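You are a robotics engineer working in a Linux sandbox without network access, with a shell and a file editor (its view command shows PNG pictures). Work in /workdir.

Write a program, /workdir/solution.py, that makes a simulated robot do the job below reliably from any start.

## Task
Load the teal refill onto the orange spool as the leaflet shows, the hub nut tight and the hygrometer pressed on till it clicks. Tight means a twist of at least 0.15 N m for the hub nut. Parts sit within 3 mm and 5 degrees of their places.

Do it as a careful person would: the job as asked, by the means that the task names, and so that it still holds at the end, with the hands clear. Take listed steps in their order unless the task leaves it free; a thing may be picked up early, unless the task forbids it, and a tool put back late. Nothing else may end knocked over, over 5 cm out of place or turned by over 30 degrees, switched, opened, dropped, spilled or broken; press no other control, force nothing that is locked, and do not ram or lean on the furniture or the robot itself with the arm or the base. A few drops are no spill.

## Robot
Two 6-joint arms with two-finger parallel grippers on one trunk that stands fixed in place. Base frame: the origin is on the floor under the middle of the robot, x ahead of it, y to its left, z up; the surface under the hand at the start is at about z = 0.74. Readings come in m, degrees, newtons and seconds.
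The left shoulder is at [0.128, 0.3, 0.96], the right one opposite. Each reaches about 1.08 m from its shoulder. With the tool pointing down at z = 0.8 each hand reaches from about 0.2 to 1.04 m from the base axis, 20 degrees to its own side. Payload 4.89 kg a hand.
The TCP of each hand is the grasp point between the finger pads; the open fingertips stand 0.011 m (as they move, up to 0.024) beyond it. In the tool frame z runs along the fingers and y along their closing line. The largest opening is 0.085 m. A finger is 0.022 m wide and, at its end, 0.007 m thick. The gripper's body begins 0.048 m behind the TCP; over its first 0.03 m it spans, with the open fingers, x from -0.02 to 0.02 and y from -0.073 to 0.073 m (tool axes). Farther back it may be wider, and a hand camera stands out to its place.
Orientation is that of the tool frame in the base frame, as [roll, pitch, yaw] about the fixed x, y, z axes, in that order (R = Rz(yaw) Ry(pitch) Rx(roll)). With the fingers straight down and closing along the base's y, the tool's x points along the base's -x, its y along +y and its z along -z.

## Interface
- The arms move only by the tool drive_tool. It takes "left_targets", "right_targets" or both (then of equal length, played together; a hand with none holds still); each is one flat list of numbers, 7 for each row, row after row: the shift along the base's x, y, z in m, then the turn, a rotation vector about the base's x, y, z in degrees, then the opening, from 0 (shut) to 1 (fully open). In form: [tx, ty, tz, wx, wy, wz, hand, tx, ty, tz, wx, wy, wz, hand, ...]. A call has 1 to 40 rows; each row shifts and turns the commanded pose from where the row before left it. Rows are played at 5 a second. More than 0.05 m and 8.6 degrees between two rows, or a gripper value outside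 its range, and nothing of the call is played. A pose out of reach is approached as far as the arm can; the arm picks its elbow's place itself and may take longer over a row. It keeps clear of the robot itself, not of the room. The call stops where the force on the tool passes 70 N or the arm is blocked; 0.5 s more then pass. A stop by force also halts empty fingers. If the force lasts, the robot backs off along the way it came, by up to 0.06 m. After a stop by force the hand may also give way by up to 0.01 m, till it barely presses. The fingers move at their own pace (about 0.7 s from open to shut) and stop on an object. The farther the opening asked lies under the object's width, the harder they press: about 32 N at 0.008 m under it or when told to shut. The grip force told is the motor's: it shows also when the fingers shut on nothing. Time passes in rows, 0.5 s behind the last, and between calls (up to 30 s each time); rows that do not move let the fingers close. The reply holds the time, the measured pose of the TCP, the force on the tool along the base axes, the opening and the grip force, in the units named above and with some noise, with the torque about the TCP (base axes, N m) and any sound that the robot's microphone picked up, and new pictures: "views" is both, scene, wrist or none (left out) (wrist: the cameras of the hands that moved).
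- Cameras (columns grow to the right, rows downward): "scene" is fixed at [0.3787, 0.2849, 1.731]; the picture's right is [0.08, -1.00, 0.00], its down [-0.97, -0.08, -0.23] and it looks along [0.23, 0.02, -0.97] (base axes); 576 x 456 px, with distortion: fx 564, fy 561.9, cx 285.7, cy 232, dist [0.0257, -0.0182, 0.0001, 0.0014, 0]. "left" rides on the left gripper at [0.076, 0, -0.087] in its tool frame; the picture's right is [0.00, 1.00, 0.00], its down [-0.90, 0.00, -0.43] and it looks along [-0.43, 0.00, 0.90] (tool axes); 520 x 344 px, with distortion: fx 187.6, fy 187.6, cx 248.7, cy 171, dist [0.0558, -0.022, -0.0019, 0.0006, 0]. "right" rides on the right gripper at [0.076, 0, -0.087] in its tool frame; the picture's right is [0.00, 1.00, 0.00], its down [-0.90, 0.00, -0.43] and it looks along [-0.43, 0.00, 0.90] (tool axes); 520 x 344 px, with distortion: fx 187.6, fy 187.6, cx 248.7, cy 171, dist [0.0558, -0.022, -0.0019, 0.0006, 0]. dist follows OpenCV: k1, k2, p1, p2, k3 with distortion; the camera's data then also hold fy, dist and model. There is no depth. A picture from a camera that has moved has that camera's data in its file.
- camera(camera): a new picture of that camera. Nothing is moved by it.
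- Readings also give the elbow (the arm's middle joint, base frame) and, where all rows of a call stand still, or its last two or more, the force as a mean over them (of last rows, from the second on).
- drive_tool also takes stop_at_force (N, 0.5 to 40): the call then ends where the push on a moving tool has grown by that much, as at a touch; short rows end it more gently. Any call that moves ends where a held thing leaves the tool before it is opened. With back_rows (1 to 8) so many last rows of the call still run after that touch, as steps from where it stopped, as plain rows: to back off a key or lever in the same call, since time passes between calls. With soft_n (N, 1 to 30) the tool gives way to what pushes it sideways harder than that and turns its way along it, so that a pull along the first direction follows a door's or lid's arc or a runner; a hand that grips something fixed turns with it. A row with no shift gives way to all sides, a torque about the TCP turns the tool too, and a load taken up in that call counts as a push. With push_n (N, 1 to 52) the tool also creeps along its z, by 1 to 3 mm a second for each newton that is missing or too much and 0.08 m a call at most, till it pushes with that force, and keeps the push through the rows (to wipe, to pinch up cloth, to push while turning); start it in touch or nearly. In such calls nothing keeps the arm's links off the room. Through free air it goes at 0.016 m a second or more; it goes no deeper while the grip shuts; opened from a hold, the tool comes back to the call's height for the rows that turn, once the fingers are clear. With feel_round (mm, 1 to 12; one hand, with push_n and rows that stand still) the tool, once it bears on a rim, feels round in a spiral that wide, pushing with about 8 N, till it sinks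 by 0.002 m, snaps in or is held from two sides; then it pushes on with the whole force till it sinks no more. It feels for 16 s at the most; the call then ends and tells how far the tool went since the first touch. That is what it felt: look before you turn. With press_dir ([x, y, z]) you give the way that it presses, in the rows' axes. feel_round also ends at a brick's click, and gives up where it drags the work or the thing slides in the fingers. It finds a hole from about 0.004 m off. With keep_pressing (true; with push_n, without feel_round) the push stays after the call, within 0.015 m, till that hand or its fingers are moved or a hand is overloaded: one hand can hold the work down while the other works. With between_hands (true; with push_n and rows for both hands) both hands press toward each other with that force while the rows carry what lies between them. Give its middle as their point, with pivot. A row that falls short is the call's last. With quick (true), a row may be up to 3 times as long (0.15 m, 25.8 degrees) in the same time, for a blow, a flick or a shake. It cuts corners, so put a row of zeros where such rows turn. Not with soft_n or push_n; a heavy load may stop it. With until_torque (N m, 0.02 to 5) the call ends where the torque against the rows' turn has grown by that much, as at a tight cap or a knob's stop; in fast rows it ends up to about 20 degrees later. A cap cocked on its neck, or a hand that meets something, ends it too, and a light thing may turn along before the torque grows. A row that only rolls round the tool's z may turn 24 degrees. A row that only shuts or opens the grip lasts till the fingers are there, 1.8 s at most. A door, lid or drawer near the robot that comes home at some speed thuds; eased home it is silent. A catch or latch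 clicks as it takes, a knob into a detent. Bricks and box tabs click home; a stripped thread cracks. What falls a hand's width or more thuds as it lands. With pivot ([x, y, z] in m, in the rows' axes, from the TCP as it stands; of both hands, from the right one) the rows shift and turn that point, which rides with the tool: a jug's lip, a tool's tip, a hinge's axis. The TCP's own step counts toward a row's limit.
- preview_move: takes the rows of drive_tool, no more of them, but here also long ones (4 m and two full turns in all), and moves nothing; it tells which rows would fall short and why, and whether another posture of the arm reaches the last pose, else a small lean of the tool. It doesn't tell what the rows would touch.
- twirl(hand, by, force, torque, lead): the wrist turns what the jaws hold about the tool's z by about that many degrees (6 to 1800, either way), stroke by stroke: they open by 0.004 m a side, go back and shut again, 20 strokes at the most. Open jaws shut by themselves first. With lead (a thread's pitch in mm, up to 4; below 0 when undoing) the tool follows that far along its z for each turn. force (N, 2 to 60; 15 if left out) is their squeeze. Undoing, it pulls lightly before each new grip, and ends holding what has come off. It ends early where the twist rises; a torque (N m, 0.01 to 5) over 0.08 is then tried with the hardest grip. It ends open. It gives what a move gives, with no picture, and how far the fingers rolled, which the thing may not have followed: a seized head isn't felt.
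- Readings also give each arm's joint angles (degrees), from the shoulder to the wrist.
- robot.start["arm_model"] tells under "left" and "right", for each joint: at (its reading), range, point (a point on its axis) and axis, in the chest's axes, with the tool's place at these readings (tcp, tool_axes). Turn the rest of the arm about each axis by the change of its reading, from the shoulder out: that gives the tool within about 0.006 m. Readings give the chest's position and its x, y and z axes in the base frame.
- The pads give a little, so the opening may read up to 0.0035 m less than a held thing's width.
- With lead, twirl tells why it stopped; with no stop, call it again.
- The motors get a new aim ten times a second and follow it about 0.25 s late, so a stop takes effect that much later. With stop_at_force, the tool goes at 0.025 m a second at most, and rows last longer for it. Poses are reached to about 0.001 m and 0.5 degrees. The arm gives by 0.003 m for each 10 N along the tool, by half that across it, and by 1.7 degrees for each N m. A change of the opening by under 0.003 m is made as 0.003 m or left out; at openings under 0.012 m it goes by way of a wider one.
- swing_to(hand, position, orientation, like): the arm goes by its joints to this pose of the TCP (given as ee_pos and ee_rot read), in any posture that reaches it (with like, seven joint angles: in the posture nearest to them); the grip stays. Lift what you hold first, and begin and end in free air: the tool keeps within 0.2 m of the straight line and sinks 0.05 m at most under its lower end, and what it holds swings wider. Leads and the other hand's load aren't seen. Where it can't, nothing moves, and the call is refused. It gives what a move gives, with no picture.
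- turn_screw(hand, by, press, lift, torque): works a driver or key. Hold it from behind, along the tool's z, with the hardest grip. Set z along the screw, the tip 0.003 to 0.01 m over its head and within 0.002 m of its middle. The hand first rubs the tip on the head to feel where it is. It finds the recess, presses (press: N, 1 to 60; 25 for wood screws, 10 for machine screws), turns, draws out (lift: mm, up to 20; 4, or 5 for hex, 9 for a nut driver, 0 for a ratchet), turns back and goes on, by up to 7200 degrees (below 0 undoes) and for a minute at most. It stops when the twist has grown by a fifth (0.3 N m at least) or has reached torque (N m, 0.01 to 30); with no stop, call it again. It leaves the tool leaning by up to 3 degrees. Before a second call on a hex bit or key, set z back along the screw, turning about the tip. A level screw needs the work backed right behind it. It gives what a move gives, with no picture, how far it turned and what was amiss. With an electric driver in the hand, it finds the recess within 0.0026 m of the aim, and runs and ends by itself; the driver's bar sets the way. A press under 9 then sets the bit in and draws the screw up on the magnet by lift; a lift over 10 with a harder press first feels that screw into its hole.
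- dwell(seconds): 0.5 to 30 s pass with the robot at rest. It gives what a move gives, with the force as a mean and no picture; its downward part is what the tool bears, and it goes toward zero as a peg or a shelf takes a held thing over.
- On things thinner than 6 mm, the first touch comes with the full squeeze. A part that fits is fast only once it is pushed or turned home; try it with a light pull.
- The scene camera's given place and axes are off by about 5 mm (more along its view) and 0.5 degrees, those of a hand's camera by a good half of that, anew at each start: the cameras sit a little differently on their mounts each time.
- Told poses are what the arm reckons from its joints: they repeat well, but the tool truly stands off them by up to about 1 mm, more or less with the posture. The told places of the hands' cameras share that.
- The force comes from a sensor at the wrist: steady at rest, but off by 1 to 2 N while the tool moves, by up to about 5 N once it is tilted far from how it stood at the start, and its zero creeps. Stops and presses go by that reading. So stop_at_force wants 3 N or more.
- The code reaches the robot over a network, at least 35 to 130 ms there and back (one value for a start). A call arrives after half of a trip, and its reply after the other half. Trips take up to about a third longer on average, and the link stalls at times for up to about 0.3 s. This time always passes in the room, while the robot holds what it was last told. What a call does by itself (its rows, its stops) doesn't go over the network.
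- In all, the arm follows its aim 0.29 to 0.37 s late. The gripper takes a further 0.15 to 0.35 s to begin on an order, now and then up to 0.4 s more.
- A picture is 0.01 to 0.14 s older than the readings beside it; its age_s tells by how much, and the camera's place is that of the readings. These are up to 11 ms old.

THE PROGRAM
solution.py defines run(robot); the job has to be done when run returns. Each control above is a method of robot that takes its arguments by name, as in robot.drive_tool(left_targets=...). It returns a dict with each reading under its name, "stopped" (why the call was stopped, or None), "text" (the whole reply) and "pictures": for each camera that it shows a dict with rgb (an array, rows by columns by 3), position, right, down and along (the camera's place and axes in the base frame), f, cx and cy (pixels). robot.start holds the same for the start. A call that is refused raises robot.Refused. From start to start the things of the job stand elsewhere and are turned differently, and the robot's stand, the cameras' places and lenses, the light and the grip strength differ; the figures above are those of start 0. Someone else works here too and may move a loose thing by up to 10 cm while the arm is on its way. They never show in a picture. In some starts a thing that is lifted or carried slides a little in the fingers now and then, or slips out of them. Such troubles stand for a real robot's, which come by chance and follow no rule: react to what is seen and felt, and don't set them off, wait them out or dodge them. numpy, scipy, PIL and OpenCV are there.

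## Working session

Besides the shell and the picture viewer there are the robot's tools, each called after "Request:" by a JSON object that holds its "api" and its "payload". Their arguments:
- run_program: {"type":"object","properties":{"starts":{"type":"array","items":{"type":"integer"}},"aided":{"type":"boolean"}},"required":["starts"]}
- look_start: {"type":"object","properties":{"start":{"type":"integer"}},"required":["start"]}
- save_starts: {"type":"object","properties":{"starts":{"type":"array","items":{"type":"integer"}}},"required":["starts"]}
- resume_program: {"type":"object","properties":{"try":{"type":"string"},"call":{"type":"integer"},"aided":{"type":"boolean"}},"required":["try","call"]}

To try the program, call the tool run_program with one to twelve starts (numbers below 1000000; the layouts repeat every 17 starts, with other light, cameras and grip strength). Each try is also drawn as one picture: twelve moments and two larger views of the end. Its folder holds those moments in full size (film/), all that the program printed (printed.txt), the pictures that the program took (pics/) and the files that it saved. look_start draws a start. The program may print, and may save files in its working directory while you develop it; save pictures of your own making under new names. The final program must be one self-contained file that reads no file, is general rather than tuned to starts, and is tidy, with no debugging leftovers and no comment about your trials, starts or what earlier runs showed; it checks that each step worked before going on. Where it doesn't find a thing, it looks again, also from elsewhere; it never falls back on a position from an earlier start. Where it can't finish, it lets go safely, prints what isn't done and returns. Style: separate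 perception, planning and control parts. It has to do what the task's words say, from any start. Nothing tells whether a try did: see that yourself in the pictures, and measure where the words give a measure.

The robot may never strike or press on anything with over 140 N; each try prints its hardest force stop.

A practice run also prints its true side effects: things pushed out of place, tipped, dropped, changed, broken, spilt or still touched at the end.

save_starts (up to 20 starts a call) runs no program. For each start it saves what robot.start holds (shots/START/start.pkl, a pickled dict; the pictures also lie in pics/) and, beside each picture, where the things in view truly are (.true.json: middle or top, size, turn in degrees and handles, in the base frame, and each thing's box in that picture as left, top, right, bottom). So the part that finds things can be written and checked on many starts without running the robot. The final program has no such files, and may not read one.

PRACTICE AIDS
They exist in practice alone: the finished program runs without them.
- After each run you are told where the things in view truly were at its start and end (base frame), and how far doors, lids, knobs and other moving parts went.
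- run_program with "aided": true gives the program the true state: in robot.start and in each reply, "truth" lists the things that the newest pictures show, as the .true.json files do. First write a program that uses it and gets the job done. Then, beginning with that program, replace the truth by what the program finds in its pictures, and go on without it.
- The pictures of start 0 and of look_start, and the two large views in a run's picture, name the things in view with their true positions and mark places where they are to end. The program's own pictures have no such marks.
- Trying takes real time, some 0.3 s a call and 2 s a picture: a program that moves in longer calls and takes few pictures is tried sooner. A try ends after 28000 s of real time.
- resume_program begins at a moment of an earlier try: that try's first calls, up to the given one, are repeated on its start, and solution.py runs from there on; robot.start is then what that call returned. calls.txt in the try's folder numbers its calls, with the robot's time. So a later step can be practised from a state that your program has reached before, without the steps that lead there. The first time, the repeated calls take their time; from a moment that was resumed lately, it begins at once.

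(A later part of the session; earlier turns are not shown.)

```bash
cd /workdir && cat src/a_geometry.py src/b_view.py src/c_fit.py
```

```text
"""Load the filament refill onto the two-part spool, as its leaflet shows.

Order of work: refill onto the lower half, upper half on top, hub nut screwed
tight, desiccant pod into the hub, hygrometer clicked onto the pod.

The file has five parts: geometry and part models, perception, planning,
control, and the job itself. Units are metres, degrees, newtons and seconds.
"""
import copy
import functools
import itertools
import re
from dataclasses import dataclass, field, replace

import cv2
import numpy as np
from scipy import ndimage
from scipy.spatial.transform import Rotation

# =============================================================================
# Geometry and part models
# =============================================================================

X, Y, Z = np.eye(3)
TOOL_DOWN = np.diag([-1.0, 1.0, -1.0])
TABLE_Z = 0.74
BOARD_SIZE = np.array([0.30, 0.41])
BOARD_THICKNESS = 0.009
MAX_OPENING = 0.085
FINGER_WIDTH = 0.022


def unit(v):
    v = np.asarray(v, float)
    return v / np.maximum(np.linalg.norm(v, axis=-1, keepdims=True), 1e-12)


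def turn(vector):
    """Rotation matrix of a rotation vector in degrees."""
    return Rotation.from_rotvec(np.asarray(vector, float), degrees=True).as_matrix()


def turn_vector(matrix):
    return Rotation.from_matrix(matrix).as_rotvec(degrees=True)


def angle_between(a, b):
    return float(np.degrees(np.arctan2(np.linalg.norm(np.cross(a, b)), np.dot(a, b))))


def swing(a, b):
    """Rotation vector of the shortest turn that takes direction a to b."""
    axis = np.cross(a, b)
    if np.linalg.norm(axis) < 1e-9:
        axis = np.cross(a, X if abs(a[0]) < 0.9 else Y)
    return unit(axis) * angle_between(a, b)


def wrap(angle, period=360.0):
    return (angle + period / 2) % period - period / 2


def heading(angle):
    """Level unit vectors at these angles from the x axis."""
    a = np.radians(angle)
    return np.stack([np.cos(a), np.sin(a), np.zeros_like(a)], -1)


@dataclass
class Pose:
    p: np.ndarray
    R: np.ndarray = field(default_factory=lambda: np.eye(3))

    def __matmul__(self, other):
        return Pose(self.p + self.R @ other.p, self.R @ other.R)

    def inverse(self):
        return Pose(-self.R.T @ self.p, self.R.T)

    def apply(self, points):
        return np.asarray(points) @ self.R.T + self.p

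    def shifted(self, shift):
        return Pose(self.p + shift, self.R)

    def turned(self, vector, about=None):
        about = self.p if about is None else about
        R = turn(vector)
        return Pose(about + R @ (self.p - about), R @ self.R)

    @property
    def axis(self):
        return self.R[:, 2]

    @property
    def tilt(self):
        return angle_between(self.axis, Z)

    @property
    def yaw(self):
        x = turn(swing(self.axis, Z)) @ self.R[:, 0]
        return float(np.degrees(np.arctan2(x[1], x[0])))


def upright(position, yaw=0.0):
    return Pose(np.array(position, float), turn(Z * yaw))


AIR, ORANGE, HOLLOW, TEAL, CARD, BLACK, WHITE, LID, SLOTS, DISPLAY, WOOD = range(11)

HOLE_COUNT = 10
HOLE_CIRCLE = 0.0552
HOLE_RADIUS = 0.0093
SLOT_COUNT = 16
SLOT_RADIUS = 0.0155
SLOT_ROWS = 0.0174 + 0.014 * np.arange(4)
DISPLAY_BOX = (-0.0125, 0.0125, -0.0071, 0.0071)


@dataclass(frozen=True)
class Tube:
    """A piece of a round part: radii and heights in the part's own frame."""
    inner: float
    outer: float
    low: float
    high: float
    material: int
    holes: bool = False
    top: int = AIR


@dataclass(frozen=True, eq=False)
class Part:
    """A round part; its frame lies in the middle of its foot, z along its axis."""
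    name: str
    tubes: tuple
    signs: tuple              # level rings by which it is spotted: material, height, inner and outer radius
    pattern: tuple = ()       # gaps that show its turn: material, radius, height, number around the axis
    seat: float = 0.0         # height of its foot on the finished spool
    slack: float = 0.0025     # how far above that it may come to rest while it is held
    grip_width: float = 0.0
    grip_heights: tuple = ()  # how low the fingertips go on it, the best first
    grip_radius: float = 0.0  # middle of the wall, where it is too wide to be spanned
    members: tuple = ()

    @property
    def radius(self):
        return max(t.outer for t in self.tubes)

    @property
    def height(self):
        return max(t.high for t in self.tubes)

    def centre(self, pose):
        return pose.apply([0.0, 0.0, self.height / 2])

    def rims(self, pose):
        """Points on the outer edges of all tubes."""
        circle = heading(np.arange(0, 360, 15))
        return pose.apply(np.concatenate([t.outer * circle + Z * z for t in self.tubes for z in (t.low, t.high)]))

    def lowest(self, pose):
        """Height of the part's lowest point."""
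        return float(self.rims(pose)[:, 2].min())

    def distance(self, pose, points):
        """How far the nearest of these points is from the part."""
        local = (points - pose.p) @ pose.R
        radius, height = np.hypot(local[:, 0], local[:, 1]), local[:, 2]
        return min(np.hypot(np.maximum(np.maximum(t.inner - radius, radius - t.outer), 0),
                            np.maximum(np.maximum(t.low - height, height - t.high), 0)).min() for t in self.tubes)


LOWER = Part(
    "lower spool half",
    (Tube(0.0, 0.0699, 0.0, 0.004, ORANGE, holes=True), Tube(0.034, 0.038, 0.004, 0.009, ORANGE),
     Tube(0.0, 0.0165, 0.004, 0.0708, HOLLOW), Tube(0.0165, 0.0198, 0.004, 0.071, ORANGE)),
    signs=((ORANGE, 0.004, 0.0, 0.068),), pattern=(ORANGE, HOLE_CIRCLE, 0.004, HOLE_COUNT),
    grip_width=0.040, grip_heights=(0.040,))
REFILL = Part(
    "filament refill",
    (Tube(0.0429, 0.0623, 0.0003, 0.0395, TEAL), Tube(0.0402, 0.0429, 0.0, 0.0395, CARD)),
    signs=((TEAL, 0.039, 0.043, 0.061),), pattern=(TEAL, 0.052, 0.0395, 4),
    seat=0.004, slack=0.0035, grip_width=0.0232, grip_heights=(0.0235, 0.0270, 0.0297), grip_radius=0.0510)
UPPER = Part(
    "upper spool half",
    (Tube(0.034, 0.038, 0.0, 0.006, ORANGE), Tube(0.0205, 0.0700, 0.006, 0.0087, ORANGE, holes=True),
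     Tube(0.0205, 0.027, 0.0087, 0.021, ORANGE)),
    signs=((ORANGE, 0.008, 0.022, 0.068),), pattern=(ORANGE, HOLE_CIRCLE, 0.008, HOLE_COUNT),
    seat=0.039, grip_width=0.054, grip_heights=(0.0102,))
NUT = Part(
    "hub nut",
    (Tube(0.0209, 0.0276, 0.0002, 0.0118, BLACK),),
    signs=((BLACK, 0.008, 0.019, 0.028),),
    seat=0.060, slack=0.0108, grip_width=0.0553, grip_heights=(0.002, 0.005))
POD = Part(
    "desiccant pod",
    (Tube(0.0, 0.0140, 0.0, 0.002, WHITE), Tube(0.0, 0.0153, 0.002, 0.012, WHITE),
     Tube(0.0, 0.0153, 0.012, 0.0647, SLOTS), Tube(0.0, 0.0153, 0.0647, 0.084, WHITE, top=LID)),
    signs=((SLOTS, 0.020, 0.0, 0.012), (SLOTS, 0.045, 0.0, 0.012), (WHITE, 0.083, 0.0, 0.013)),
    seat=0.004, slack=0.014, grip_width=0.0304, grip_heights=(0.063, 0.069))
HYGROMETER = Part(
    "hygrometer",
    (Tube(0.0, 0.0194, 0.0003, 0.0142, BLACK), Tube(0.0, 0.0184, 0.0142, 0.0157, BLACK, top=DISPLAY)),
    signs=((BLACK, 0.014, 0.011, 0.019), (DISPLAY, 0.015, 0.0, 0.008)), pattern=(BLACK, 0.010, 0.0157, 2),
    seat=0.082, slack=0.0032, grip_width=0.0389, grip_heights=(0.0025, 0.006))
PARTS = (LOWER, REFILL, UPPER, NUT, POD, HYGROMETER)


@functools.lru_cache(maxsize=None)
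def assembly(members):
    """The spool with these parts on their seats, as one part. Its turn is that of the upper half."""
    if len(members) == 1:
        return members[0]
    tubes = tuple(replace(t, low=t.low + part.seat, high=t.high + part.seat, holes=t.holes and part is UPPER)
                  for part in members for t in part.tubes)
    top = UPPER if UPPER in members else REFILL
    material, height, _, outer = top.signs[0]
    pattern = (ORANGE, HOLE_CIRCLE, top.seat + height, HOLE_COUNT) if top is UPPER else ()
    return Part("spool", tubes, ((material, top.seat + height, 0.043, outer),), pattern, members=members)


CAMERA_MOUNT = Pose(np.array([0.0764, 0.0, -0.0873]), turn(Y * -25.49) @ turn(Z * 90.0))


def fingertip_reach(width):
    """How far the fingertips stand beyond the TCP at this opening."""
    return float(np.sqrt(0.05715 ** 2 - (width / 2 - 0.005) ** 2) - 0.0322)


@functools.lru_cache(maxsize=None)
def _gripper_blocks(millimetres):
    def block(half_x, outline, spacing):
        corners = np.array(outline + outline[:1])
        rim = np.concatenate([np.linspace(a, b, int(np.linalg.norm(b - a) / spacing) + 1, endpoint=False)
                              for a, b in zip(corners, corners[1:])])
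        return np.concatenate([np.c_[np.full(len(rim), x), rim] for x in np.linspace(-half_x, half_x, 5)])

    face, tip = millimetres / 2000, fingertip_reach(millimetres / 1000)
    finger = [(face, tip), (face + 0.007, tip), (face + 0.015, tip - 0.038), (face, tip - 0.038)]
    knuckle = [(face, tip - 0.036), (face + 0.016, tip - 0.036), (face + 0.031, tip - 0.047),
               (face + 0.031, tip - 0.056), (face, tip - 0.052)]
    linkage = [(face + 0.001, tip - 0.041), (face + 0.031, tip - 0.050), (0.068, -0.088),
               (0.030, -0.100), (0.004, -0.086)]
    body = [(-0.044, -0.066), (0.044, -0.066), (0.044, -0.150), (-0.044, -0.150)]
    left = [block(0.011, finger, 0.004), block(0.014, knuckle, 0.004), block(0.020, linkage, 0.01)]
    return [*left, *(points * [1, -1, 1] for points in left), block(0.038, body, 0.01)]


def gripper_blocks(width):
    """The gripper as convex blocks, each given by points on its surface in the tool frame."""
    return _gripper_blocks(int(round(np.clip(width, 0.0, MAX_OPENING) * 1000)))


def tool_pose(position, yaw=0.0, lean=np.zeros(3)):
    """The tool pointing down, turned about the vertical by yaw, then leant by a rotation vector."""
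    return Pose(np.array(position, float), turn(lean) @ turn(Z * yaw) @ TOOL_DOWN)


def tool_angles(tool):
    """Yaw and lean of a tool pose, as tool_pose takes them."""
    return Pose(tool.p, tool.R @ TOOL_DOWN).yaw, swing(Z, -tool.axis)


def tool_path(start, goal, step, turn_step=8.0):
    """Poses after start up to goal. The yaw never passes 180 degrees, where the wrist's range ends."""
    (yaw0, lean0), (yaw1, lean1) = tool_angles(start), tool_angles(goal)
    angle = abs(yaw1 - yaw0) + np.linalg.norm(lean1 - lean0)
    count = max(1, int(np.ceil(max(np.linalg.norm(goal.p - start.p) / step, angle / turn_step))))
    return [tool_pose(start.p + s * (goal.p - start.p), yaw0 + s * (yaw1 - yaw0), lean0 + s * (lean1 - lean0))
            for s in np.arange(1, count + 1) / count]


# =============================================================================
# Perception: pictures
# =============================================================================

def ramp(value, low, high):
    return np.clip((value - low) / (high - low), 0.0, 1.0)


def likeness(material, rgb):
    """How well white-balanced colours (board brightness about 150) suit a material, 0 to 1."""
    log = np.log(np.maximum(rgb, 0.0) + 8.0)
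    red, yellow = log[..., 0] - log[..., 1], log[..., 1] - log[..., 2]
    bright = rgb.max(-1)
    if material == ORANGE:
        glaring = ramp(red - 0.5 * yellow, 0.06, 0.14) * ramp(bright, 150.0, 185.0)
        return np.maximum(ramp(red, 0.24, 0.42), glaring) * ramp(yellow, -0.05, 0.10)
    if material == HOLLOW:
        return ramp(-bright, -150.0, -100.0) * ramp(red - 0.3 * yellow, 0.0, 0.15)
    if material == SLOTS:
        return ramp(bright, 40.0, 80.0) * ramp(red, -0.12, -0.04)
    if material == TEAL:
        return ramp(-red, 0.12, 0.40)
    if material == CARD:
        return ramp(red, -0.15, 0.10)
    if material == BLACK:
        warm = np.maximum(log[..., 0] - log[..., 2], 0.0)
        return ramp(-bright * (1 + 2 * warm), -120.0, -65.0)
    if material == DISPLAY:
        return ramp(bright, 45.0, 80.0) * ramp(-red, -0.14, -0.06)
    if material == WOOD:
        return (ramp(red, 0.04, 0.10) * ramp(-red, -0.36, -0.26) * ramp(yellow, 0.10, 0.18)
                * ramp(bright, 25.0, 45.0))
    return ramp(bright, 40.0, 80.0) * ramp(-np.abs(red + yellow), -0.34, -0.18)


def plausibility(material, rgb):
    """As likeness, but allowing for grey glare on black parts and for shade on the display."""
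    suits = likeness(material, rgb)
    if material == BLACK:
        return np.maximum(suits, 0.55 * likeness(WHITE, rgb))
    return np.maximum(suits, 0.8 * likeness(DISPLAY, 1.7 * rgb)) if material == DISPLAY else suits


class View:
    """One picture with its camera. A hand camera's view also knows the tool and its fingers."""

    def __init__(self, picture, mount_error=None, finger_width=None):
        axes = np.array([picture["right"], picture["down"], picture["along"]], float).T
        self.told = Pose(np.array(picture["position"], float), Rotation.from_matrix(axes).as_matrix())
        self.correct(np.zeros(6) if mount_error is None else mount_error)
        self.focal = np.array([picture["f"], picture.get("fy", picture["f"])], float)
        self.middle = np.array([picture["cx"], picture["cy"]], float)
        self.distortion = np.array(picture.get("dist", np.zeros(5)), float)
        self.rgb = self._balanced(np.asarray(picture["rgb"], np.float32)[..., :3])
        self.covered = np.zeros(self.rgb.shape[:2], np.float32)
        self.tool = None
        if finger_width is not None:
            self.tool = self.told @ CAMERA_MOUNT.inverse()
            self._cover([self.tool.apply(points) for points in gripper_blocks(finger_width)],
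                        2 if mount_error is not None else 6)

    def correct(self, mount_error):
        self.camera = self.told @ Pose(mount_error[:3], turn(mount_error[3:]))

    @staticmethod
    def _balanced(rgb):
        sample = cv2.blur(rgb, (5, 5))[::4, ::4].reshape(-1, 3)
        sample = sample[sample.min(1) > 40]
        log = np.log(sample + 8.0)
        grey = sample[log.max(1) - log.min(1) < 0.2]
        if len(grey) < 200:
            return rgb
        cast = np.median(grey / grey.mean(1, keepdims=True), 0)
        level = np.clip(185.0 / np.percentile(sample.max(1), 90), 0.7, 1.5)
        return (rgb * (level / cast)).astype(np.float32)

    def _cover(self, blocks, margin):
        mask = np.zeros_like(self.covered)
        for points in blocks:
            pixels = self.project(points)
            pixels = pixels[np.isfinite(pixels).all(1)]
            if len(pixels) > 2:
                cv2.fillConvexPoly(mask, cv2.convexHull(np.round(pixels).astype(np.int32)), 1.0)
        self.covered = np.maximum(self.covered, cv2.dilate(mask, np.ones((2 * margin + 1,) * 2, np.uint8)))

    def behind(self, part, pose):
        """This view without the region that a held part hides."""
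        view = copy.copy(self)
        view._cover([part.rims(pose)], 3)
        return view

    def project(self, points):
        """Pixels of base-frame points; NaN for points far outside the field of view."""
        local = (np.asarray(points) - self.camera.p) @ self.camera.R
        depth = np.where(local[..., 2] > 0.005, local[..., 2], np.nan)
        x, y = local[..., 0] / depth, local[..., 1] / depth
        k1, k2, p1, p2, k3 = self.distortion
        r2 = x * x + y * y
        r2 = np.where(r2 < 3.2, r2, np.nan)
        radial = 1 + r2 * (k1 + r2 * (k2 + r2 * k3))
        bent = np.stack([x * radial + 2 * p1 * x * y + p2 * (r2 + 2 * x * x),
                         y * radial + p1 * (r2 + 2 * y * y) + 2 * p2 * x * y], -1)
        return bent * self.focal + self.middle

    def pixel_size(self, point):
        return float(np.linalg.norm(point - self.camera.p) / self.focal[0])

    @staticmethod
    def _lookup(image, pixels, outside):
        grid = np.nan_to_num(pixels, nan=-9.0).astype(np.float32)
        return cv2.remap(image, grid[..., 0], grid[..., 1], cv2.INTER_LINEAR,
                         borderMode=cv2.BORDER_CONSTANT, borderValue=outside)

    def colour_at(self, pixels):
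        """Colours at a two-dimensional array of pixels."""
        return self._lookup(self.rgb, pixels, (0.0, 0.0, 0.0))

    def _slots(self):
        """Where thin orange marks alternate with white, as on the pod."""
        rgb = cv2.GaussianBlur(self.rgb, (0, 0), 0.6)
        warmth = (rgb[..., 0] - rgb[..., 2]) / (rgb[..., 0] + rgb[..., 2] + 16)
        window = np.ones((9, 9), np.uint8)
        marks = cv2.morphologyEx(np.maximum(warmth, 0), cv2.MORPH_TOPHAT, window) * (rgb[..., 1] > rgb[..., 2])
        gaps = cv2.morphologyEx(warmth, cv2.MORPH_BLACKHAT, window) * (warmth < 0.25)
        lit = rgb.max(-1) > 45
        marks, gaps = (cv2.GaussianBlur(np.minimum(a, 0.2) * lit, (0, 0), 2.5) for a in (marks, gaps))
        mixed = cv2.GaussianBlur(self.rgb, (0, 0), 2.0)
        red, yellow = np.moveaxis(-np.diff(np.log(mixed + 8.0)), -1, 0)
        salmon = ramp(red, 0.03, 0.09) * ramp(-red, -0.50, -0.38) * ramp(red - 0.7 * yellow, -0.02, 0.03)
        bleached = ramp(mixed.min(-1), 130.0, 160.0)
        strength = ramp(np.sqrt(marks * gaps), 0.008, 0.028) * ramp(mixed.max(-1), 55.0, 85.0)
        return (np.maximum(salmon, bleached) * strength).astype(np.float32)

    def material_at(self, material, pixels, judge=likeness):
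        return self._lookup(self._slots, pixels, 0.0) if material == SLOTS else judge(material, self.colour_at(pixels))

    def shows(self, pixels):
        """Whether pixels lie in the picture and clear of the gripper."""
        return self._lookup(self.covered, pixels, 1.0) < 0.01


# =============================================================================
# Perception: fitting part models to the edges in a picture
# =============================================================================

def _in_hole(points):
    radius = np.hypot(points[:, 0], points[:, 1])
    angle = np.radians(wrap(np.degrees(np.arctan2(points[:, 1], points[:, 0])), 360 / HOLE_COUNT))
    return radius ** 2 + HOLE_CIRCLE ** 2 - 2 * radius * HOLE_CIRCLE * np.cos(angle) < HOLE_RADIUS ** 2


def _hit_tube(tube, origin, rays):
    """Distance at which each ray meets a tube (inf where it misses), and the material there."""
    with np.errstate(divide="ignore", invalid="ignore"):
        planes = (np.array([[tube.low], [tube.high]]) - origin[2]) / rays[:, 2]
        a = rays[:, 0] ** 2 + rays[:, 1] ** 2
        b = (rays[:, :2] @ origin[:2]) / a
        base = b * b - (origin[:2] @ origin[:2]) / a
        outer, inner = np.sqrt(base + tube.outer ** 2 / a), np.sqrt(base + tube.inner ** 2 / a)
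        enter, leave = np.maximum(planes.min(0), -b - outer), np.minimum(planes.max(0), -b + outer)
        enter = np.where(np.abs(enter + b) < inner, inner - b, enter)
        hit = (enter < leave) & (enter > 0)
    first = origin + rays * np.where(hit, enter, 0.0)[:, None]
    if tube.holes:
        hit &= ~(_in_hole(first) & _in_hole(origin + rays * np.where(hit, leave, 0.0)[:, None]))
    material = np.full(len(rays), tube.material)
    if tube.top != AIR:
        x0, x1, y0, y1 = DISPLAY_BOX if tube.top == DISPLAY else (-1, 1, -1, 1)
        material[(first[:, 2] > tube.high - 1e-6) & (x0 < first[:, 0]) & (first[:, 0] < x1)
                 & (y0 < first[:, 1]) & (first[:, 1] < y1)] = tube.top
    return np.where(hit, enter, np.inf), material


def cast_rays(origin, rays, bodies):
    """First hits of unit rays among (part, pose) bodies: distance, material and body number."""
    distance = np.full(len(rays), np.inf)
    material, owner = np.full(len(rays), AIR), np.full(len(rays), -1)
    for number, (part, pose) in enumerate(bodies):
        local_origin, local_rays = (origin - pose.p) @ pose.R, rays @ pose.R
        for tube in part.tubes:
            found, stuff = _hit_tube(tube, local_origin, local_rays)
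            nearer = found < distance
            distance[nearer], material[nearer], owner[nearer] = found[nearer], stuff[nearer], number
    return distance, material, owner


def _outline(part, eye, spacing):
    """Points and tangents, in the part's frame, of all lines that may show as an edge."""
    pieces = []

    def circle(centre, radius, height):
        angles = np.linspace(0, 360, max(10, int(2 * np.pi * radius / spacing)), endpoint=False)
        pieces.append((centre + radius * heading(angles) + Z * height, heading(angles + 90)))

    def line(a, b):
        count = max(2, int(np.linalg.norm(b - a) / spacing))
        share = (np.arange(count)[:, None] + 0.5) / count
        pieces.append((a + share * (b - a), np.tile(unit(b - a), (count, 1))))

    for tube in part.tubes:
        for height in (tube.low, tube.high):
            circle(np.zeros(3), tube.outer, height)
            if tube.inner > 0:
                circle(np.zeros(3), tube.inner, height)
            for centre in HOLE_CIRCLE * heading(np.arange(HOLE_COUNT) * 360 / HOLE_COUNT) if tube.holes else ():
                circle(centre, HOLE_RADIUS, height)
        away = np.hypot(eye[0], eye[1])
        if away > tube.outer and tube.high - tube.low > 2 * spacing:
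            for side in (1, -1):
                angle = np.arctan2(eye[1], eye[0]) + side * np.arccos(tube.outer / away)
                foot = tube.outer * heading(np.degrees(angle))
                line(foot + Z * tube.low, foot + Z * tube.high)
        if tube.top == DISPLAY:
            x0, x1, y0, y1 = DISPLAY_BOX
            corners = np.array([(x0, y0), (x1, y0), (x1, y1), (x0, y1), (x0, y0)])
            for a, b in zip(corners, corners[1:]):
                line(np.append(a, tube.high), np.append(b, tube.high))
    return np.concatenate([p for p, _ in pieces]), np.concatenate([t for _, t in pieces])


@dataclass
class Edges:
    """Model edge points that a view should show, with the material on their two sides."""
    points: np.ndarray
    normals: np.ndarray
    inside: np.ndarray
    outside: np.ndarray


def visible_edges(view, part, pose, others):
    eye = view.camera.p
    size = view.pixel_size(part.centre(pose))
    points, tangents = _outline(part, (eye - pose.p) @ pose.R, size * (2.0 if part.radius < 0.04 else 3.0))
    points, tangents = pose.apply(points), tangents @ pose.R.T
    sight = points - eye
    distance = np.linalg.norm(sight, axis=1)
    across = unit(np.cross(sight, tangents)) * (distance / view.focal[0])[:, None]
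    rays = np.concatenate([unit(sight + k * across) for k in (-1.8, -0.12, 0.12, 1.8)])
    depth, material, owner = (a.reshape(4, -1) for a in cast_rays(eye, rays, [(part, pose), *others]))
    look = np.where(material == SLOTS, WHITE, material)
    on_part = (owner == 0) & (np.abs(depth - distance) < 0.008)
    flip = ~on_part[1]
    keep = ((look[1] != look[2]) & (look[0] == look[1]) & (look[2] == look[3])
            & (on_part[1] | on_part[2]) & (depth[1:3].min(0) > distance - 0.008))
    pixels = view.project(points)
    along = unit(view.project(points + 1e-4 * tangents) - pixels)
    normals = np.stack([along[:, 1], -along[:, 0]], 1)
    outward = view.project(points + np.where(flip[:, None], -across, across)) - pixels
    normals *= np.sign((normals * outward).sum(1))[:, None]
    keep &= np.isfinite(normals).all(1)
    keep &= view.shows(pixels[:, None] + np.array([[-1.5], [1.5]]) * normals[:, None]).all(1)
    inside, outside = np.where(flip, material[2], material[1]), np.where(flip, material[1], material[2])
    return Edges(points[keep], normals[keep], inside[keep], outside[keep])


def measure_edges(view, edges, reach):
    """Offset in pixels from each model edge to the best real edge within reach, and its strength."""
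    steps = np.arange(-reach - 2.5, reach + 2.6, 0.5)
    pixels = view.project(edges.points)[:, None] + steps[:, None] * edges.normals[:, None]
    rgb, shown = view.colour_at(pixels), view.shows(pixels)
    smooth = ndimage.uniform_filter1d(rgb, 3, axis=1)
    near_in, near_out, far_in, far_out = smooth[:, 3:-7], smooth[:, 7:-3], smooth[:, 1:-9], smooth[:, 9:-1]
    change = np.log(np.maximum(near_out, 0) + 15) - np.log(np.maximum(near_in, 0) + 15)
    shade, warming = change.mean(-1), change[..., 0] - change[..., 2]
    contrast = np.sqrt(shade ** 2 + 3 * ((change - shade[..., None]) ** 2).sum(-1))
    suits = np.zeros_like(contrast)
    for inside, outside in set(zip(edges.inside, edges.outside)):
        rows = (edges.inside == inside) & (edges.outside == outside)
        beyond = (1 - (0.45 if inside in (WHITE, LID, SLOTS, BLACK) else 0.85) * likeness(inside, far_out[rows])
                  if outside == AIR else plausibility(outside, far_out[rows]))
        if inside == BLACK:
            beyond = beyond * ((shade[rows] > 0) | (warming[rows] > 0.15))
        suits[rows] = plausibility(inside, far_in[rows]) * beyond
    offsets = steps[5:-5]
    suits *= shown[:, 3:-7] & shown[:, 7:-3]
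    best = np.argmax(contrast / (contrast + 0.6) * suits / (1 + 0.7 * (offsets / reach) ** 2), 1)
    rows = np.arange(len(best))
    window = rgb[rows[:, None], best[:, None] + np.arange(1, 10)]
    step = window[:, -1] - window[:, 0]
    share = ((window - window[:, :1]) * step[:, None]).sum(-1) / ((step ** 2).sum(-1, keepdims=True) + 1e-6)
    exact = 2.0 - 0.5 * (np.clip(share, 0, 1).sum(1) - 0.5)
    strength = ramp(contrast[rows, best], 0.06, 0.25) * ramp(suits[rows, best], 0.15, 0.55)
    return offsets[best] + exact, strength


def edge_slopes(view, edges):
    """Pixels that each edge moves along its normal per metre of shift along x, y and z."""
    pixels = view.project(edges.points)
    moves = [((view.project(edges.points + 1e-5 * axis) - pixels) * edges.normals).sum(1) for axis in (X, Y, Z)]
    return np.nan_to_num(np.stack(moves, 1) / 1e-5)


@dataclass
class Fit:
    pose: Pose
    quality: float
    count: int


@dataclass
class Belief:
    """Expected pose, with the spread of shifts and turns along the given axes. A part's own spin is only damped."""
    pose: Pose
    shift: tuple
    turn: tuple
    axes: np.ndarray = field(default_factory=lambda: np.eye(3))

    def equations(self, part, pose):
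        error = np.concatenate([(part.centre(self.pose) - part.centre(pose)) @ self.axes,
                                swing(pose.axis, self.pose.axis) @ self.axes])
        spread = np.array([*self.shift, *self.turn], float)
        return np.kron(np.eye(2), self.axes.T) / spread[:, None], error / spread


def resting(pose):
    return Belief(pose, (0.05, 0.05, 0.0002), (0.01, 0.01, 3.0))


def loose(pose):
    return Belief(pose, (0.05, 0.05, 0.008), (12.0, 12.0, 6.0))


EDGE_NOISE = 0.9
MOUNT_SPREAD = np.array([0.004, 0.004, 0.004, 0.4, 0.4, 0.4])


def fit_part(views, part, belief, others=(), reaches=(6, 4, 3, 2, 1.5), start=None, mount_error=None):
    """Fit a part's pose to its edges. A mount_error array, if given, is refined in place with it."""
    pose = belief.pose if start is None else start
    unknowns = 6 if mount_error is None else 12
    quality, count = 0.0, 0
    for reach in reaches:
        centre = part.centre(pose)
        slopes, offsets, strengths, shares = [], [], [], []
        for view in views:
            edges = visible_edges(view, part, pose, others)
            if len(edges.points) == 0:
                continue
            offset, strength = measure_edges(view, edges, reach)
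            slope = edge_slopes(view, edges)
            columns = [slope, np.radians(np.cross(edges.points - centre, slope))]
            if mount_error is not None:
                columns += [-slope @ view.camera.R,
                            -np.radians(np.cross(edges.points - view.camera.p, slope)) @ view.camera.R]
            slopes.append(np.hstack(columns))
            offsets.append(offset)
            strengths.append(strength)
            white_foot = (edges.inside == WHITE) & ((edges.points - pose.p) @ pose.axis < 0.012)
            shares.append(np.where((edges.inside == SLOTS) | white_foot, 0.25, 1.0))
        count = sum(map(len, offsets))
        if count < 12:
            return Fit(pose, 0.0, count)
        slope, offset, strength, share = map(np.concatenate, (slopes, offsets, strengths, shares))
        prior, wanted = np.zeros((unknowns, unknowns)), np.zeros(unknowns)
        prior[:6, :6], wanted[:6] = belief.equations(part, pose)
        if mount_error is not None:
            prior[6:, 6:], wanted[6:] = np.diag(1 / MOUNT_SPREAD), -mount_error / MOUNT_SPREAD
        change = np.zeros(unknowns)
        for scale in np.geomspace(reach, max(0.45, reach / 3), 5):
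            weight = share * strength / (1 + ((offset - slope @ change) / scale) ** 2) ** 2 / max(EDGE_NOISE, scale) ** 2
            change = np.linalg.solve((slope.T * weight) @ slope + prior.T @ prior,
                                     (slope.T * weight) @ offset + prior.T @ wanted)
        pose = pose.turned(change[3:6], centre).shifted(change[:3])
        if mount_error is not None:
            mount_error += change[6:]
            for view in views:
                view.correct(mount_error)
        quality = float(np.average(strength * np.exp(-((offset - slope @ change) / 0.9) ** 2), weights=share))
    return Fit(pose, quality, count)
```

```bash
cd /workdir && cat src/d_find.py
```

```text
# =============================================================================
# Perception: finding the board and the parts
# =============================================================================

class Map:
    """A level grid over the work place, onto which views are drawn."""

    def __init__(self, x_range, y_range, step):
        self.step = step
        self.x, self.y = np.meshgrid(np.arange(*x_range, step), np.arange(*y_range, step), indexing="ij")

    def pixels(self, view, height):
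        return view.project(np.stack([self.x, self.y, np.full_like(self.x, height)], -1))

    def draw(self, views, material, height):
        """How much the views show a material at this height, and where they show anything."""
        found, seen = np.zeros(self.x.shape), np.zeros(self.x.shape)
        for view in views:
            pixels = self.pixels(view, height)
            shown = view.shows(pixels)
            found += view.material_at(material, pixels) * shown
            seen += shown
        return found / np.maximum(seen, 1), np.minimum(seen, 1)

    def offsets(self, reach):
        count = int(np.ceil(reach / self.step))
        return np.mgrid[-count:count + 1, -count:count + 1] * self.step

    @staticmethod
    def mean(values, shown, stencil, unseen):
        """Mean of the shown values under a stencil; it tends to unseen where little is shown."""
        stencil = (stencil / stencil.sum()).astype(np.float32)
        total, weight = (cv2.filter2D(a.astype(np.float32), -1, stencil, borderType=cv2.BORDER_CONSTANT)
                         for a in (values * shown, shown))
        return (total + 0.15 * unseen * (1 - weight)) / (weight + 0.15 * (1 - weight))

    def place(self, index, height):
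        return np.array([self.x.flat[index], self.y.flat[index], height])

    def peaks(self, score, floor, count):
        top = score >= cv2.dilate(score.astype(np.float32), np.ones((7, 7), np.uint8)) - 1e-6
        indices = np.flatnonzero(top & (score > floor))
        return indices[np.argsort(-score.flat[indices])][:count]


def find_board(views):
    """Pose of the middle of the spool board's top, and how clearly it showed (0 to 1)."""
    grid = Map((0.15, 1.15), (-0.05, 0.90), 0.003)
    height = TABLE_Z + BOARD_THICKNESS
    wood, seen = np.zeros(grid.x.shape), np.zeros(grid.x.shape)
    for view in views:
        pixels = grid.pixels(view, height)
        rgb = view.colour_at(pixels)
        uncovered = 1 - np.maximum(likeness(ORANGE, rgb), likeness(TEAL, rgb))
        shown = view.shows(pixels) * uncovered * (0.3 if view.tool is None else 1)
        wood += likeness(WOOD, rgb) * shown
        seen += shown
    wood, seen = wood / np.maximum(seen, 1e-6), np.minimum(seen / 0.3, 1)
    dx, dy = grid.offsets(0.26)
    best, clearest = None, 0.0
    for yaw in np.arange(-12.0, 12.1, 1.0):
        cos, sin, _ = heading(yaw)
        beyond = np.maximum(np.abs(dx * cos + dy * sin) - BOARD_SIZE[0] / 2,
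                            np.abs(dy * cos - dx * sin) - BOARD_SIZE[1] / 2)
        score = (grid.mean(wood, seen, (beyond < 0) * np.where(beyond > -0.015, 1.0, 0.15), 0.0)
                 - grid.mean(wood, seen, (0 < beyond) & (beyond < 0.015), 0.5))
        if score.max() > clearest:
            best, clearest = upright(grid.place(score.argmax(), height), yaw), float(score.max())
    return best, clearest


RECOGNISED = 0.30
GLIMPSED = 0.20  # enough for a closer look


def recognised(fit, quality=RECOGNISED):
    return fit is not None and fit.quality > quality


def best_of(fits):
    return max(fits, key=lambda fit: fit.quality, default=None)


def lying_pod(centre, bearing):
    """The pod on its side, with its cap toward bearing."""
    return Pose(centre - heading(bearing) * POD.height / 2, turn(Z * bearing) @ turn(Y * 90))


def spot(views, part, grid, level, allowed, count):
    """Likely poses of a part that rests at this level, the likeliest first."""
    dx, dy = grid.offsets(max(part.radius, part.height / 2) + 0.016)

    def contrast(drawn, inside):
        gap = ndimage.distance_transform_edt(~inside) * grid.step
        around = grid.mean(*drawn, (0.004 < gap) & (gap < 0.013), 0.3)
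        return np.maximum(grid.mean(*drawn, inside, 0.0) - 0.6 * around, 0.0)

    radius = np.hypot(dx, dy)
    scores = [contrast(grid.draw(views, material, level + height), (inner <= radius) & (radius <= outer))
              for material, height, inner, outer in part.signs]
    score = np.prod(scores, 0) ** (1 / len(scores)) * allowed
    poses = [upright(grid.place(index, level)) for index in grid.peaks(score, 0.15, count)]
    if part is POD:
        slots, white = (grid.draw(views, material, level + 0.02) for material in (SLOTS, WHITE))
        white = white[0] * (1 - slots[0]), white[1]
        bearings, scores = np.arange(0, 360, 15), []
        for cos, sin, _ in heading(bearings):
            along, within = dx * cos + dy * sin + POD.height / 2, np.abs(dy * cos - dx * sin) < 0.012
            band, cap = (within & (tube.low < along) & (along < tube.high) for tube in POD.tubes[2:])
            scores.append(np.sqrt(contrast(slots, band) * contrast(white, cap)) * allowed)
        poses += [lying_pod(grid.place(index, level + POD.radius), bearings[np.argmax(scores, 0).flat[index]])
                  for index in grid.peaks(np.max(scores, 0), 0.15, count)]
    return poses


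def agreement(views, part, pose, others):
    """How well the colours inside a part's outline suit it (0 to 1), by its worst material or its bore too."""
    centre, size = part.centre(pose), np.hypot(part.radius, part.height / 2)
    bore = min(tube.inner for tube in part.tubes)
    samples = []
    for view in views:
        sheet = np.mgrid[-1:1:31j, -1:1:31j].reshape(2, -1).T * size
        points = centre + sheet @ turn(swing(Z, centre - view.camera.p))[:, :2].T
        _, material, owner = cast_rays(view.camera.p, unit(points - view.camera.p), [(part, pose), *others])
        pixels = view.project(points)[None]
        shown = view.shows(pixels)[0]
        seen, through = shown & (owner == 0), shown & (owner < 0) & (np.linalg.norm(sheet, axis=1) < 0.85 * bore)
        if through.any():
            samples.append((AIR, 1 - view.material_at(part.tubes[0].material, pixels[:, through])[0]))
        samples += [(stuff, view.material_at(stuff, pixels[:, seen & (material == stuff)], plausibility)[0])
                    for stuff in set(material[seen])]
    by_material = [np.concatenate([v for s, v in samples if s == stuff]) for stuff in {s for s, _ in samples}]
    means = [values.mean() for values in by_material if len(values) >= 15]
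    return float(np.sqrt(np.mean(means) * min(means))) if means else 0.0


def turned_to_pattern(views, part, pose):
    """The pose turned about its axis so that holes, straps or display lie where the views show them."""
    if not part.pattern:
        return pose
    material, radius, height, repeats = part.pattern
    angles = np.arange(360.0)
    ring = pose.apply(radius * np.array([0.92, 1.0, 1.08])[:, None, None] * heading(angles) + Z * height)
    gaps, seen = np.zeros(360 // repeats), np.full(360 // repeats, 1e-6)
    for view in views:
        pixels = view.project(ring)
        shown = view.shows(pixels)
        gaps += ((1 - view.material_at(material, pixels)) * shown).reshape(-1, len(gaps)).sum(0)
        seen += shown.reshape(-1, len(gaps)).sum(0)
    profile = np.maximum(gaps / seen - np.median(gaps / seen), 0.0) ** 2
    phase = np.angle(profile @ np.exp(1j * np.radians(repeats * angles[:len(gaps)])), deg=True) / repeats
    return pose.turned(pose.axis * phase)


def scored_fit(views, part, belief, others, keep_turn=False):
    """A fit whose quality also counts the colours within the outline."""
    def turned(pose):
        return pose if keep_turn else turned_to_pattern(views, part, pose)

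    rough = fit_part(views, part, belief, others, (6, 4), turned(belief.pose))
    fit = fit_part(views, part, belief, others, (3, 2, 1.5), turned(rough.pose))
    evidence = min(1.0, fit.count / 40)
    quality = evidence * fit.quality * agreement(views, part, fit.pose, others) ** 0.7
    return Fit(turned(fit.pose) if part is REFILL else fit.pose, quality, fit.count)


def settled(scene, part, pose, level=None):
    """The pose made level and set at a height; if none is given, on what is likeliest to bear it there."""
    x, y, _ = centre = part.centre(pose)
    level = scene.levels(part, centre)[0] if level is None else level
    if part is POD and pose.tilt > 45:
        bearing = np.degrees(np.arctan2(pose.axis[1], pose.axis[0]))
        return lying_pod(np.array([x, y, level + POD.radius]), bearing)
    return upright([x, y, level], pose.yaw)


def examine(views, part, guess, scene, thorough=True):
    """The best fit near a guess: resting level if that suits the pictures, else aslant."""
    def best_fit(beliefs):
        fits = [scored_fit(views, part, belief, scene.bodies(part)) for belief in beliefs]
        return best_of([replace(fit, quality=fit.quality * scene.credibility(part.centre(fit.pose))) for fit in fits])

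    best = best_fit(resting(settled(scene, part, guess, level)) for level in scene.levels(part, part.centre(guess)))
    level = best.pose
    if not thorough or (part is POD and level.tilt < 45 and recognised(best)):
        return best
    starts = [best.pose if best.quality > RECOGNISED else guess, guess]
    if best.quality < 0.6:
        centre = part.centre(guess)
        slant = np.degrees(np.arcsin(min(0.45, 0.012 / part.radius)))
        starts += [guess.turned(slant * way, centre) for way in heading(np.arange(0, 360, 60))]
    aslant = best_fit(map(loose, starts))
    sunk = TABLE_Z - part.lowest(aslant.pose) > 0.005
    differs = (angle_between(aslant.pose.axis, level.axis) > 2.5
               or abs(part.centre(aslant.pose)[2] - part.centre(level)[2]) > 0.004)
    return aslant if differs and not sunk and aslant.quality > best.quality + 0.05 else best


def find_part(views, part, scene, near=None):
    """The best fit of a part on or around the board, or within 0.16 m of near; None if there is none."""
    middle, reach = (scene.board.p, 0.42) if near is None else (near, 0.24)
    grid = Map(middle[0] + np.array([-reach, reach]), middle[1] + np.array([-reach, reach]), 0.003)
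    points = np.stack([grid.x, grid.y, np.full_like(grid.x, TABLE_Z)], -1)
    allowed = ((scene.behind_board(points) < 0.06) & (scene.beyond_board(points) < 0.17) & (grid.y < scene.wall + 0.02)
               & (np.hypot(grid.x - middle[0], grid.y - middle[1]) < reach - (0.0 if near is None else 0.08)))
    if part is LOWER and UPPER in scene.poses:
        allowed &= np.linalg.norm(points - scene.poses[UPPER].p, axis=-1) > UPPER.radius
    guesses = spot(views, part, grid, scene.board.p[2], allowed, 3)
    ranked = sorted(guesses, key=lambda guess: -examine(views, part, guess, scene, thorough=False).quality)[:2]
    if scene.is_next(part):
        on_spool = np.linalg.norm(points - scene.poses[LOWER].p, axis=-1) < UPPER.radius
        ranked += [scene.seat(part), *spot(views, part, grid, scene.poses[LOWER].p[2] + NUT.seat, on_spool, 1)]
    fits = [examine(views, part, guess, scene) for guess in ranked]
    trace_fits(part, fits)  #DEV
    return best_of(fits)


def still_there(view, part, pose, others):
    """Whether a view agrees with a pose, or shows too little of the part to deny it."""
    fit = fit_part([view], part, Belief(pose, (0.001,) * 3, (0.5, 0.5, 1.0)), others, (2, 1.5))
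    colours = max(agreement([view], part, fit.pose, others), 0.3)
    return fit.count < 30 or fit.quality * colours ** 0.7 > 0.5 * RECOGNISED


def calibrate(views, pose, scene):
    """The camera's mounting error and the lower half's fit, from views of it all around."""
    error, others = np.zeros(6), scene.bodies(LOWER)
    for view in views:
        view.correct(error)
    fit = fit_part(views, LOWER, loose(pose), others, (9, 7, 5, 4, 3, 2, 1.5), mount_error=error)
    if fit.pose.tilt < 2.0:
        fit = fit_part(views, LOWER, resting(settled(scene, LOWER, fit.pose)), others, (3, 2, 1.5, 1.5),
                       start=fit.pose, mount_error=error)
    return error, fit


def slot_match(view, feet, axes):
    """How well the pod's pattern of slots suits a view (0 to 1), for many poses at once."""
    angles, heights = (a.ravel() for a in np.meshgrid(np.arange(-60, 61, 7.5), np.arange(0.002, POD.height, 0.002)))
    side = unit(np.cross(axes, view.camera.p - feet))
    frames = np.stack([np.cross(side, axes), side, axes], 1)
    pixels = view.project(feet[:, None] + (SLOT_RADIUS * heading(angles) + np.outer(heights, Z)) @ frames)
    rgb, shown = view.colour_at(pixels), view.shows(pixels)
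    warmth = np.log((rgb[..., 0] + 8) / (rgb[..., 2] + 8))
    warmth = (warmth - (warmth * shown).sum(1, keepdims=True) / (shown.sum(1, keepdims=True) + 1e-6)) * shown
    rows = ramp(-np.abs(heights[:, None] - SLOT_ROWS).min(1), -0.0069, -0.0039)
    basis = np.c_[rows[:, None] * (heading(SLOT_COUNT * angles) + Z), np.ones_like(rows)]
    normal = np.tensordot(shown, basis[:, :, None] * basis[:, None], 1) + 1e-3 * np.eye(4)
    moments = warmth @ basis
    weights = np.linalg.solve(normal, moments[..., None])[..., 0]
    explained = (weights * moments).sum(1) / ((warmth ** 2).sum(1) + 1.0)
    return explained * (weights[:, 2] > 0) * ramp(shown.mean(1), 0.3, 0.6)


def slid_pod(view, pose, pads):
    """The pod's best pose by its slots, among slides (in mm) and swings between the pads."""
    closing = view.tool.R[:, 1]
    ways = 0.001 * np.array([pose.axis, np.cross(closing, pose.axis)])

    def feet_and_axes(changes):
        swings = Rotation.from_rotvec(np.outer(changes[:, 2], closing), degrees=True)
        return pads + swings.apply(pose.p - pads + changes[:, :2] @ ways), swings.apply(pose.axis)

    changes = np.mgrid[-15:16:3, -9:10:3, -33:34:3].reshape(3, -1).T
    scores = slot_match(view, *feet_and_axes(changes))
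    for step, kept in ((1.2, 6), (0.6, 3), (0.3, 1)):
        nearby = step * np.mgrid[-2:3, -2:3, -2:3].reshape(3, -1).T
        changes = (changes[np.argsort(-scores)[:kept], None] + nearby).reshape(-1, 3)
        scores = slot_match(view, *feet_and_axes(changes))
    best = changes[scores.argmax()]
    return Fit(pose.shifted(best[:2] @ ways).turned(best[2] * closing, pads), float(scores.max()), len(changes))


def fit_held(view, part, grip, others):
    """The fit of a held part: as expected if that suits the picture, else slid and swung in the fingers."""
    def fit(pose, shift, tilt):
        return scored_fit([view], part, Belief(pose, shift, tilt, axes), others, keep_turn=True)

    axes = view.tool.R
    pads = view.tool.apply(Z * (fingertip_reach(part.grip_width) - 0.005))
    firm = fit(view.tool @ grip, (0.002, 0.0004, 0.0002), (0.3, 0.3, 0.3))
    if part is POD:
        firm.quality = float(slot_match(view, firm.pose.p[None], firm.pose.axis[None])[0])
        slid = slid_pod(view, firm.pose, pads)
    else:
        starts = [firm.pose]
        if firm.quality < 0.55:
            swings = [angle * axes[:, 1] for angle in (-15, 0, 15)]
            swings += [angle * axes[:, 0] for angle in (-15, 15) if part.grip_radius]
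            starts += [firm.pose.turned(vector, pads).shifted(-Z * slide) for vector in swings for slide in (0, 0.007)]
        spreads = ((0.008,) * 3, (12.0, 15.0, 15.0)) if part.grip_radius else ((0.008, 0.001, 0.008), (2.0, 15.0, 2.0))
        slid = best_of(fit(start, *spreads) for start in starts)
    trace_fits(part, [firm, slid])  #DEV
    differs = (angle_between(slid.pose.axis, firm.pose.axis) > 1.5
               or np.linalg.norm(part.centre(slid.pose) - part.centre(firm.pose)) > 0.0015)
    return slid if differs and slid.quality > 1.25 * firm.quality else firm


def fit_seated(views, part, scene):
    """The fit of a part that is thought to be on or just over its seat."""
    tilt = 3.0 if part.radius > 0.04 else 0.3
    belief = Belief(scene.poses[part], (0.003, 0.003, 0.004), (tilt, tilt, 3.0))
    return scored_fit(views, part, belief, scene.bodies(part))


def follow_spool(views, scene):
    """Bring the spool and what is mounted on it to where the views show it. Returns whether they do."""
    whole, pose = scene.spool
    fit = scored_fit(views, whole, resting(pose), scene.bodies(whole))
    if not recognised(fit) or not still_there(views[-1], whole, fit.pose, scene.bodies(whole)):
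        views = views[-1:]
        fit = find_part(views, whole, scene, near=pose.p)
    trace_fits(whole, [fit])  #DEV
    if not recognised(fit):
        return False
    scene.move_spool(settled(scene, whole, fit.pose))
    for part in scene.mounted:
        pose = scene.poses[part]
        rise = fit.pose.p[2] - scene.poses[LOWER].p[2]
        belief = Belief(pose.shifted(Z * rise), (0.001, 0.001, 0.0001), (0.01, 0.01, 1.0))
        single = fit_part(views, part, belief, scene.bodies(part), (4, 2.5, 1.5))
        if single.count >= 30 and single.quality > RECOGNISED:
            scene.poses[part] = upright([*single.pose.p[:2], pose.p[2]], single.pose.yaw)
    return True
```

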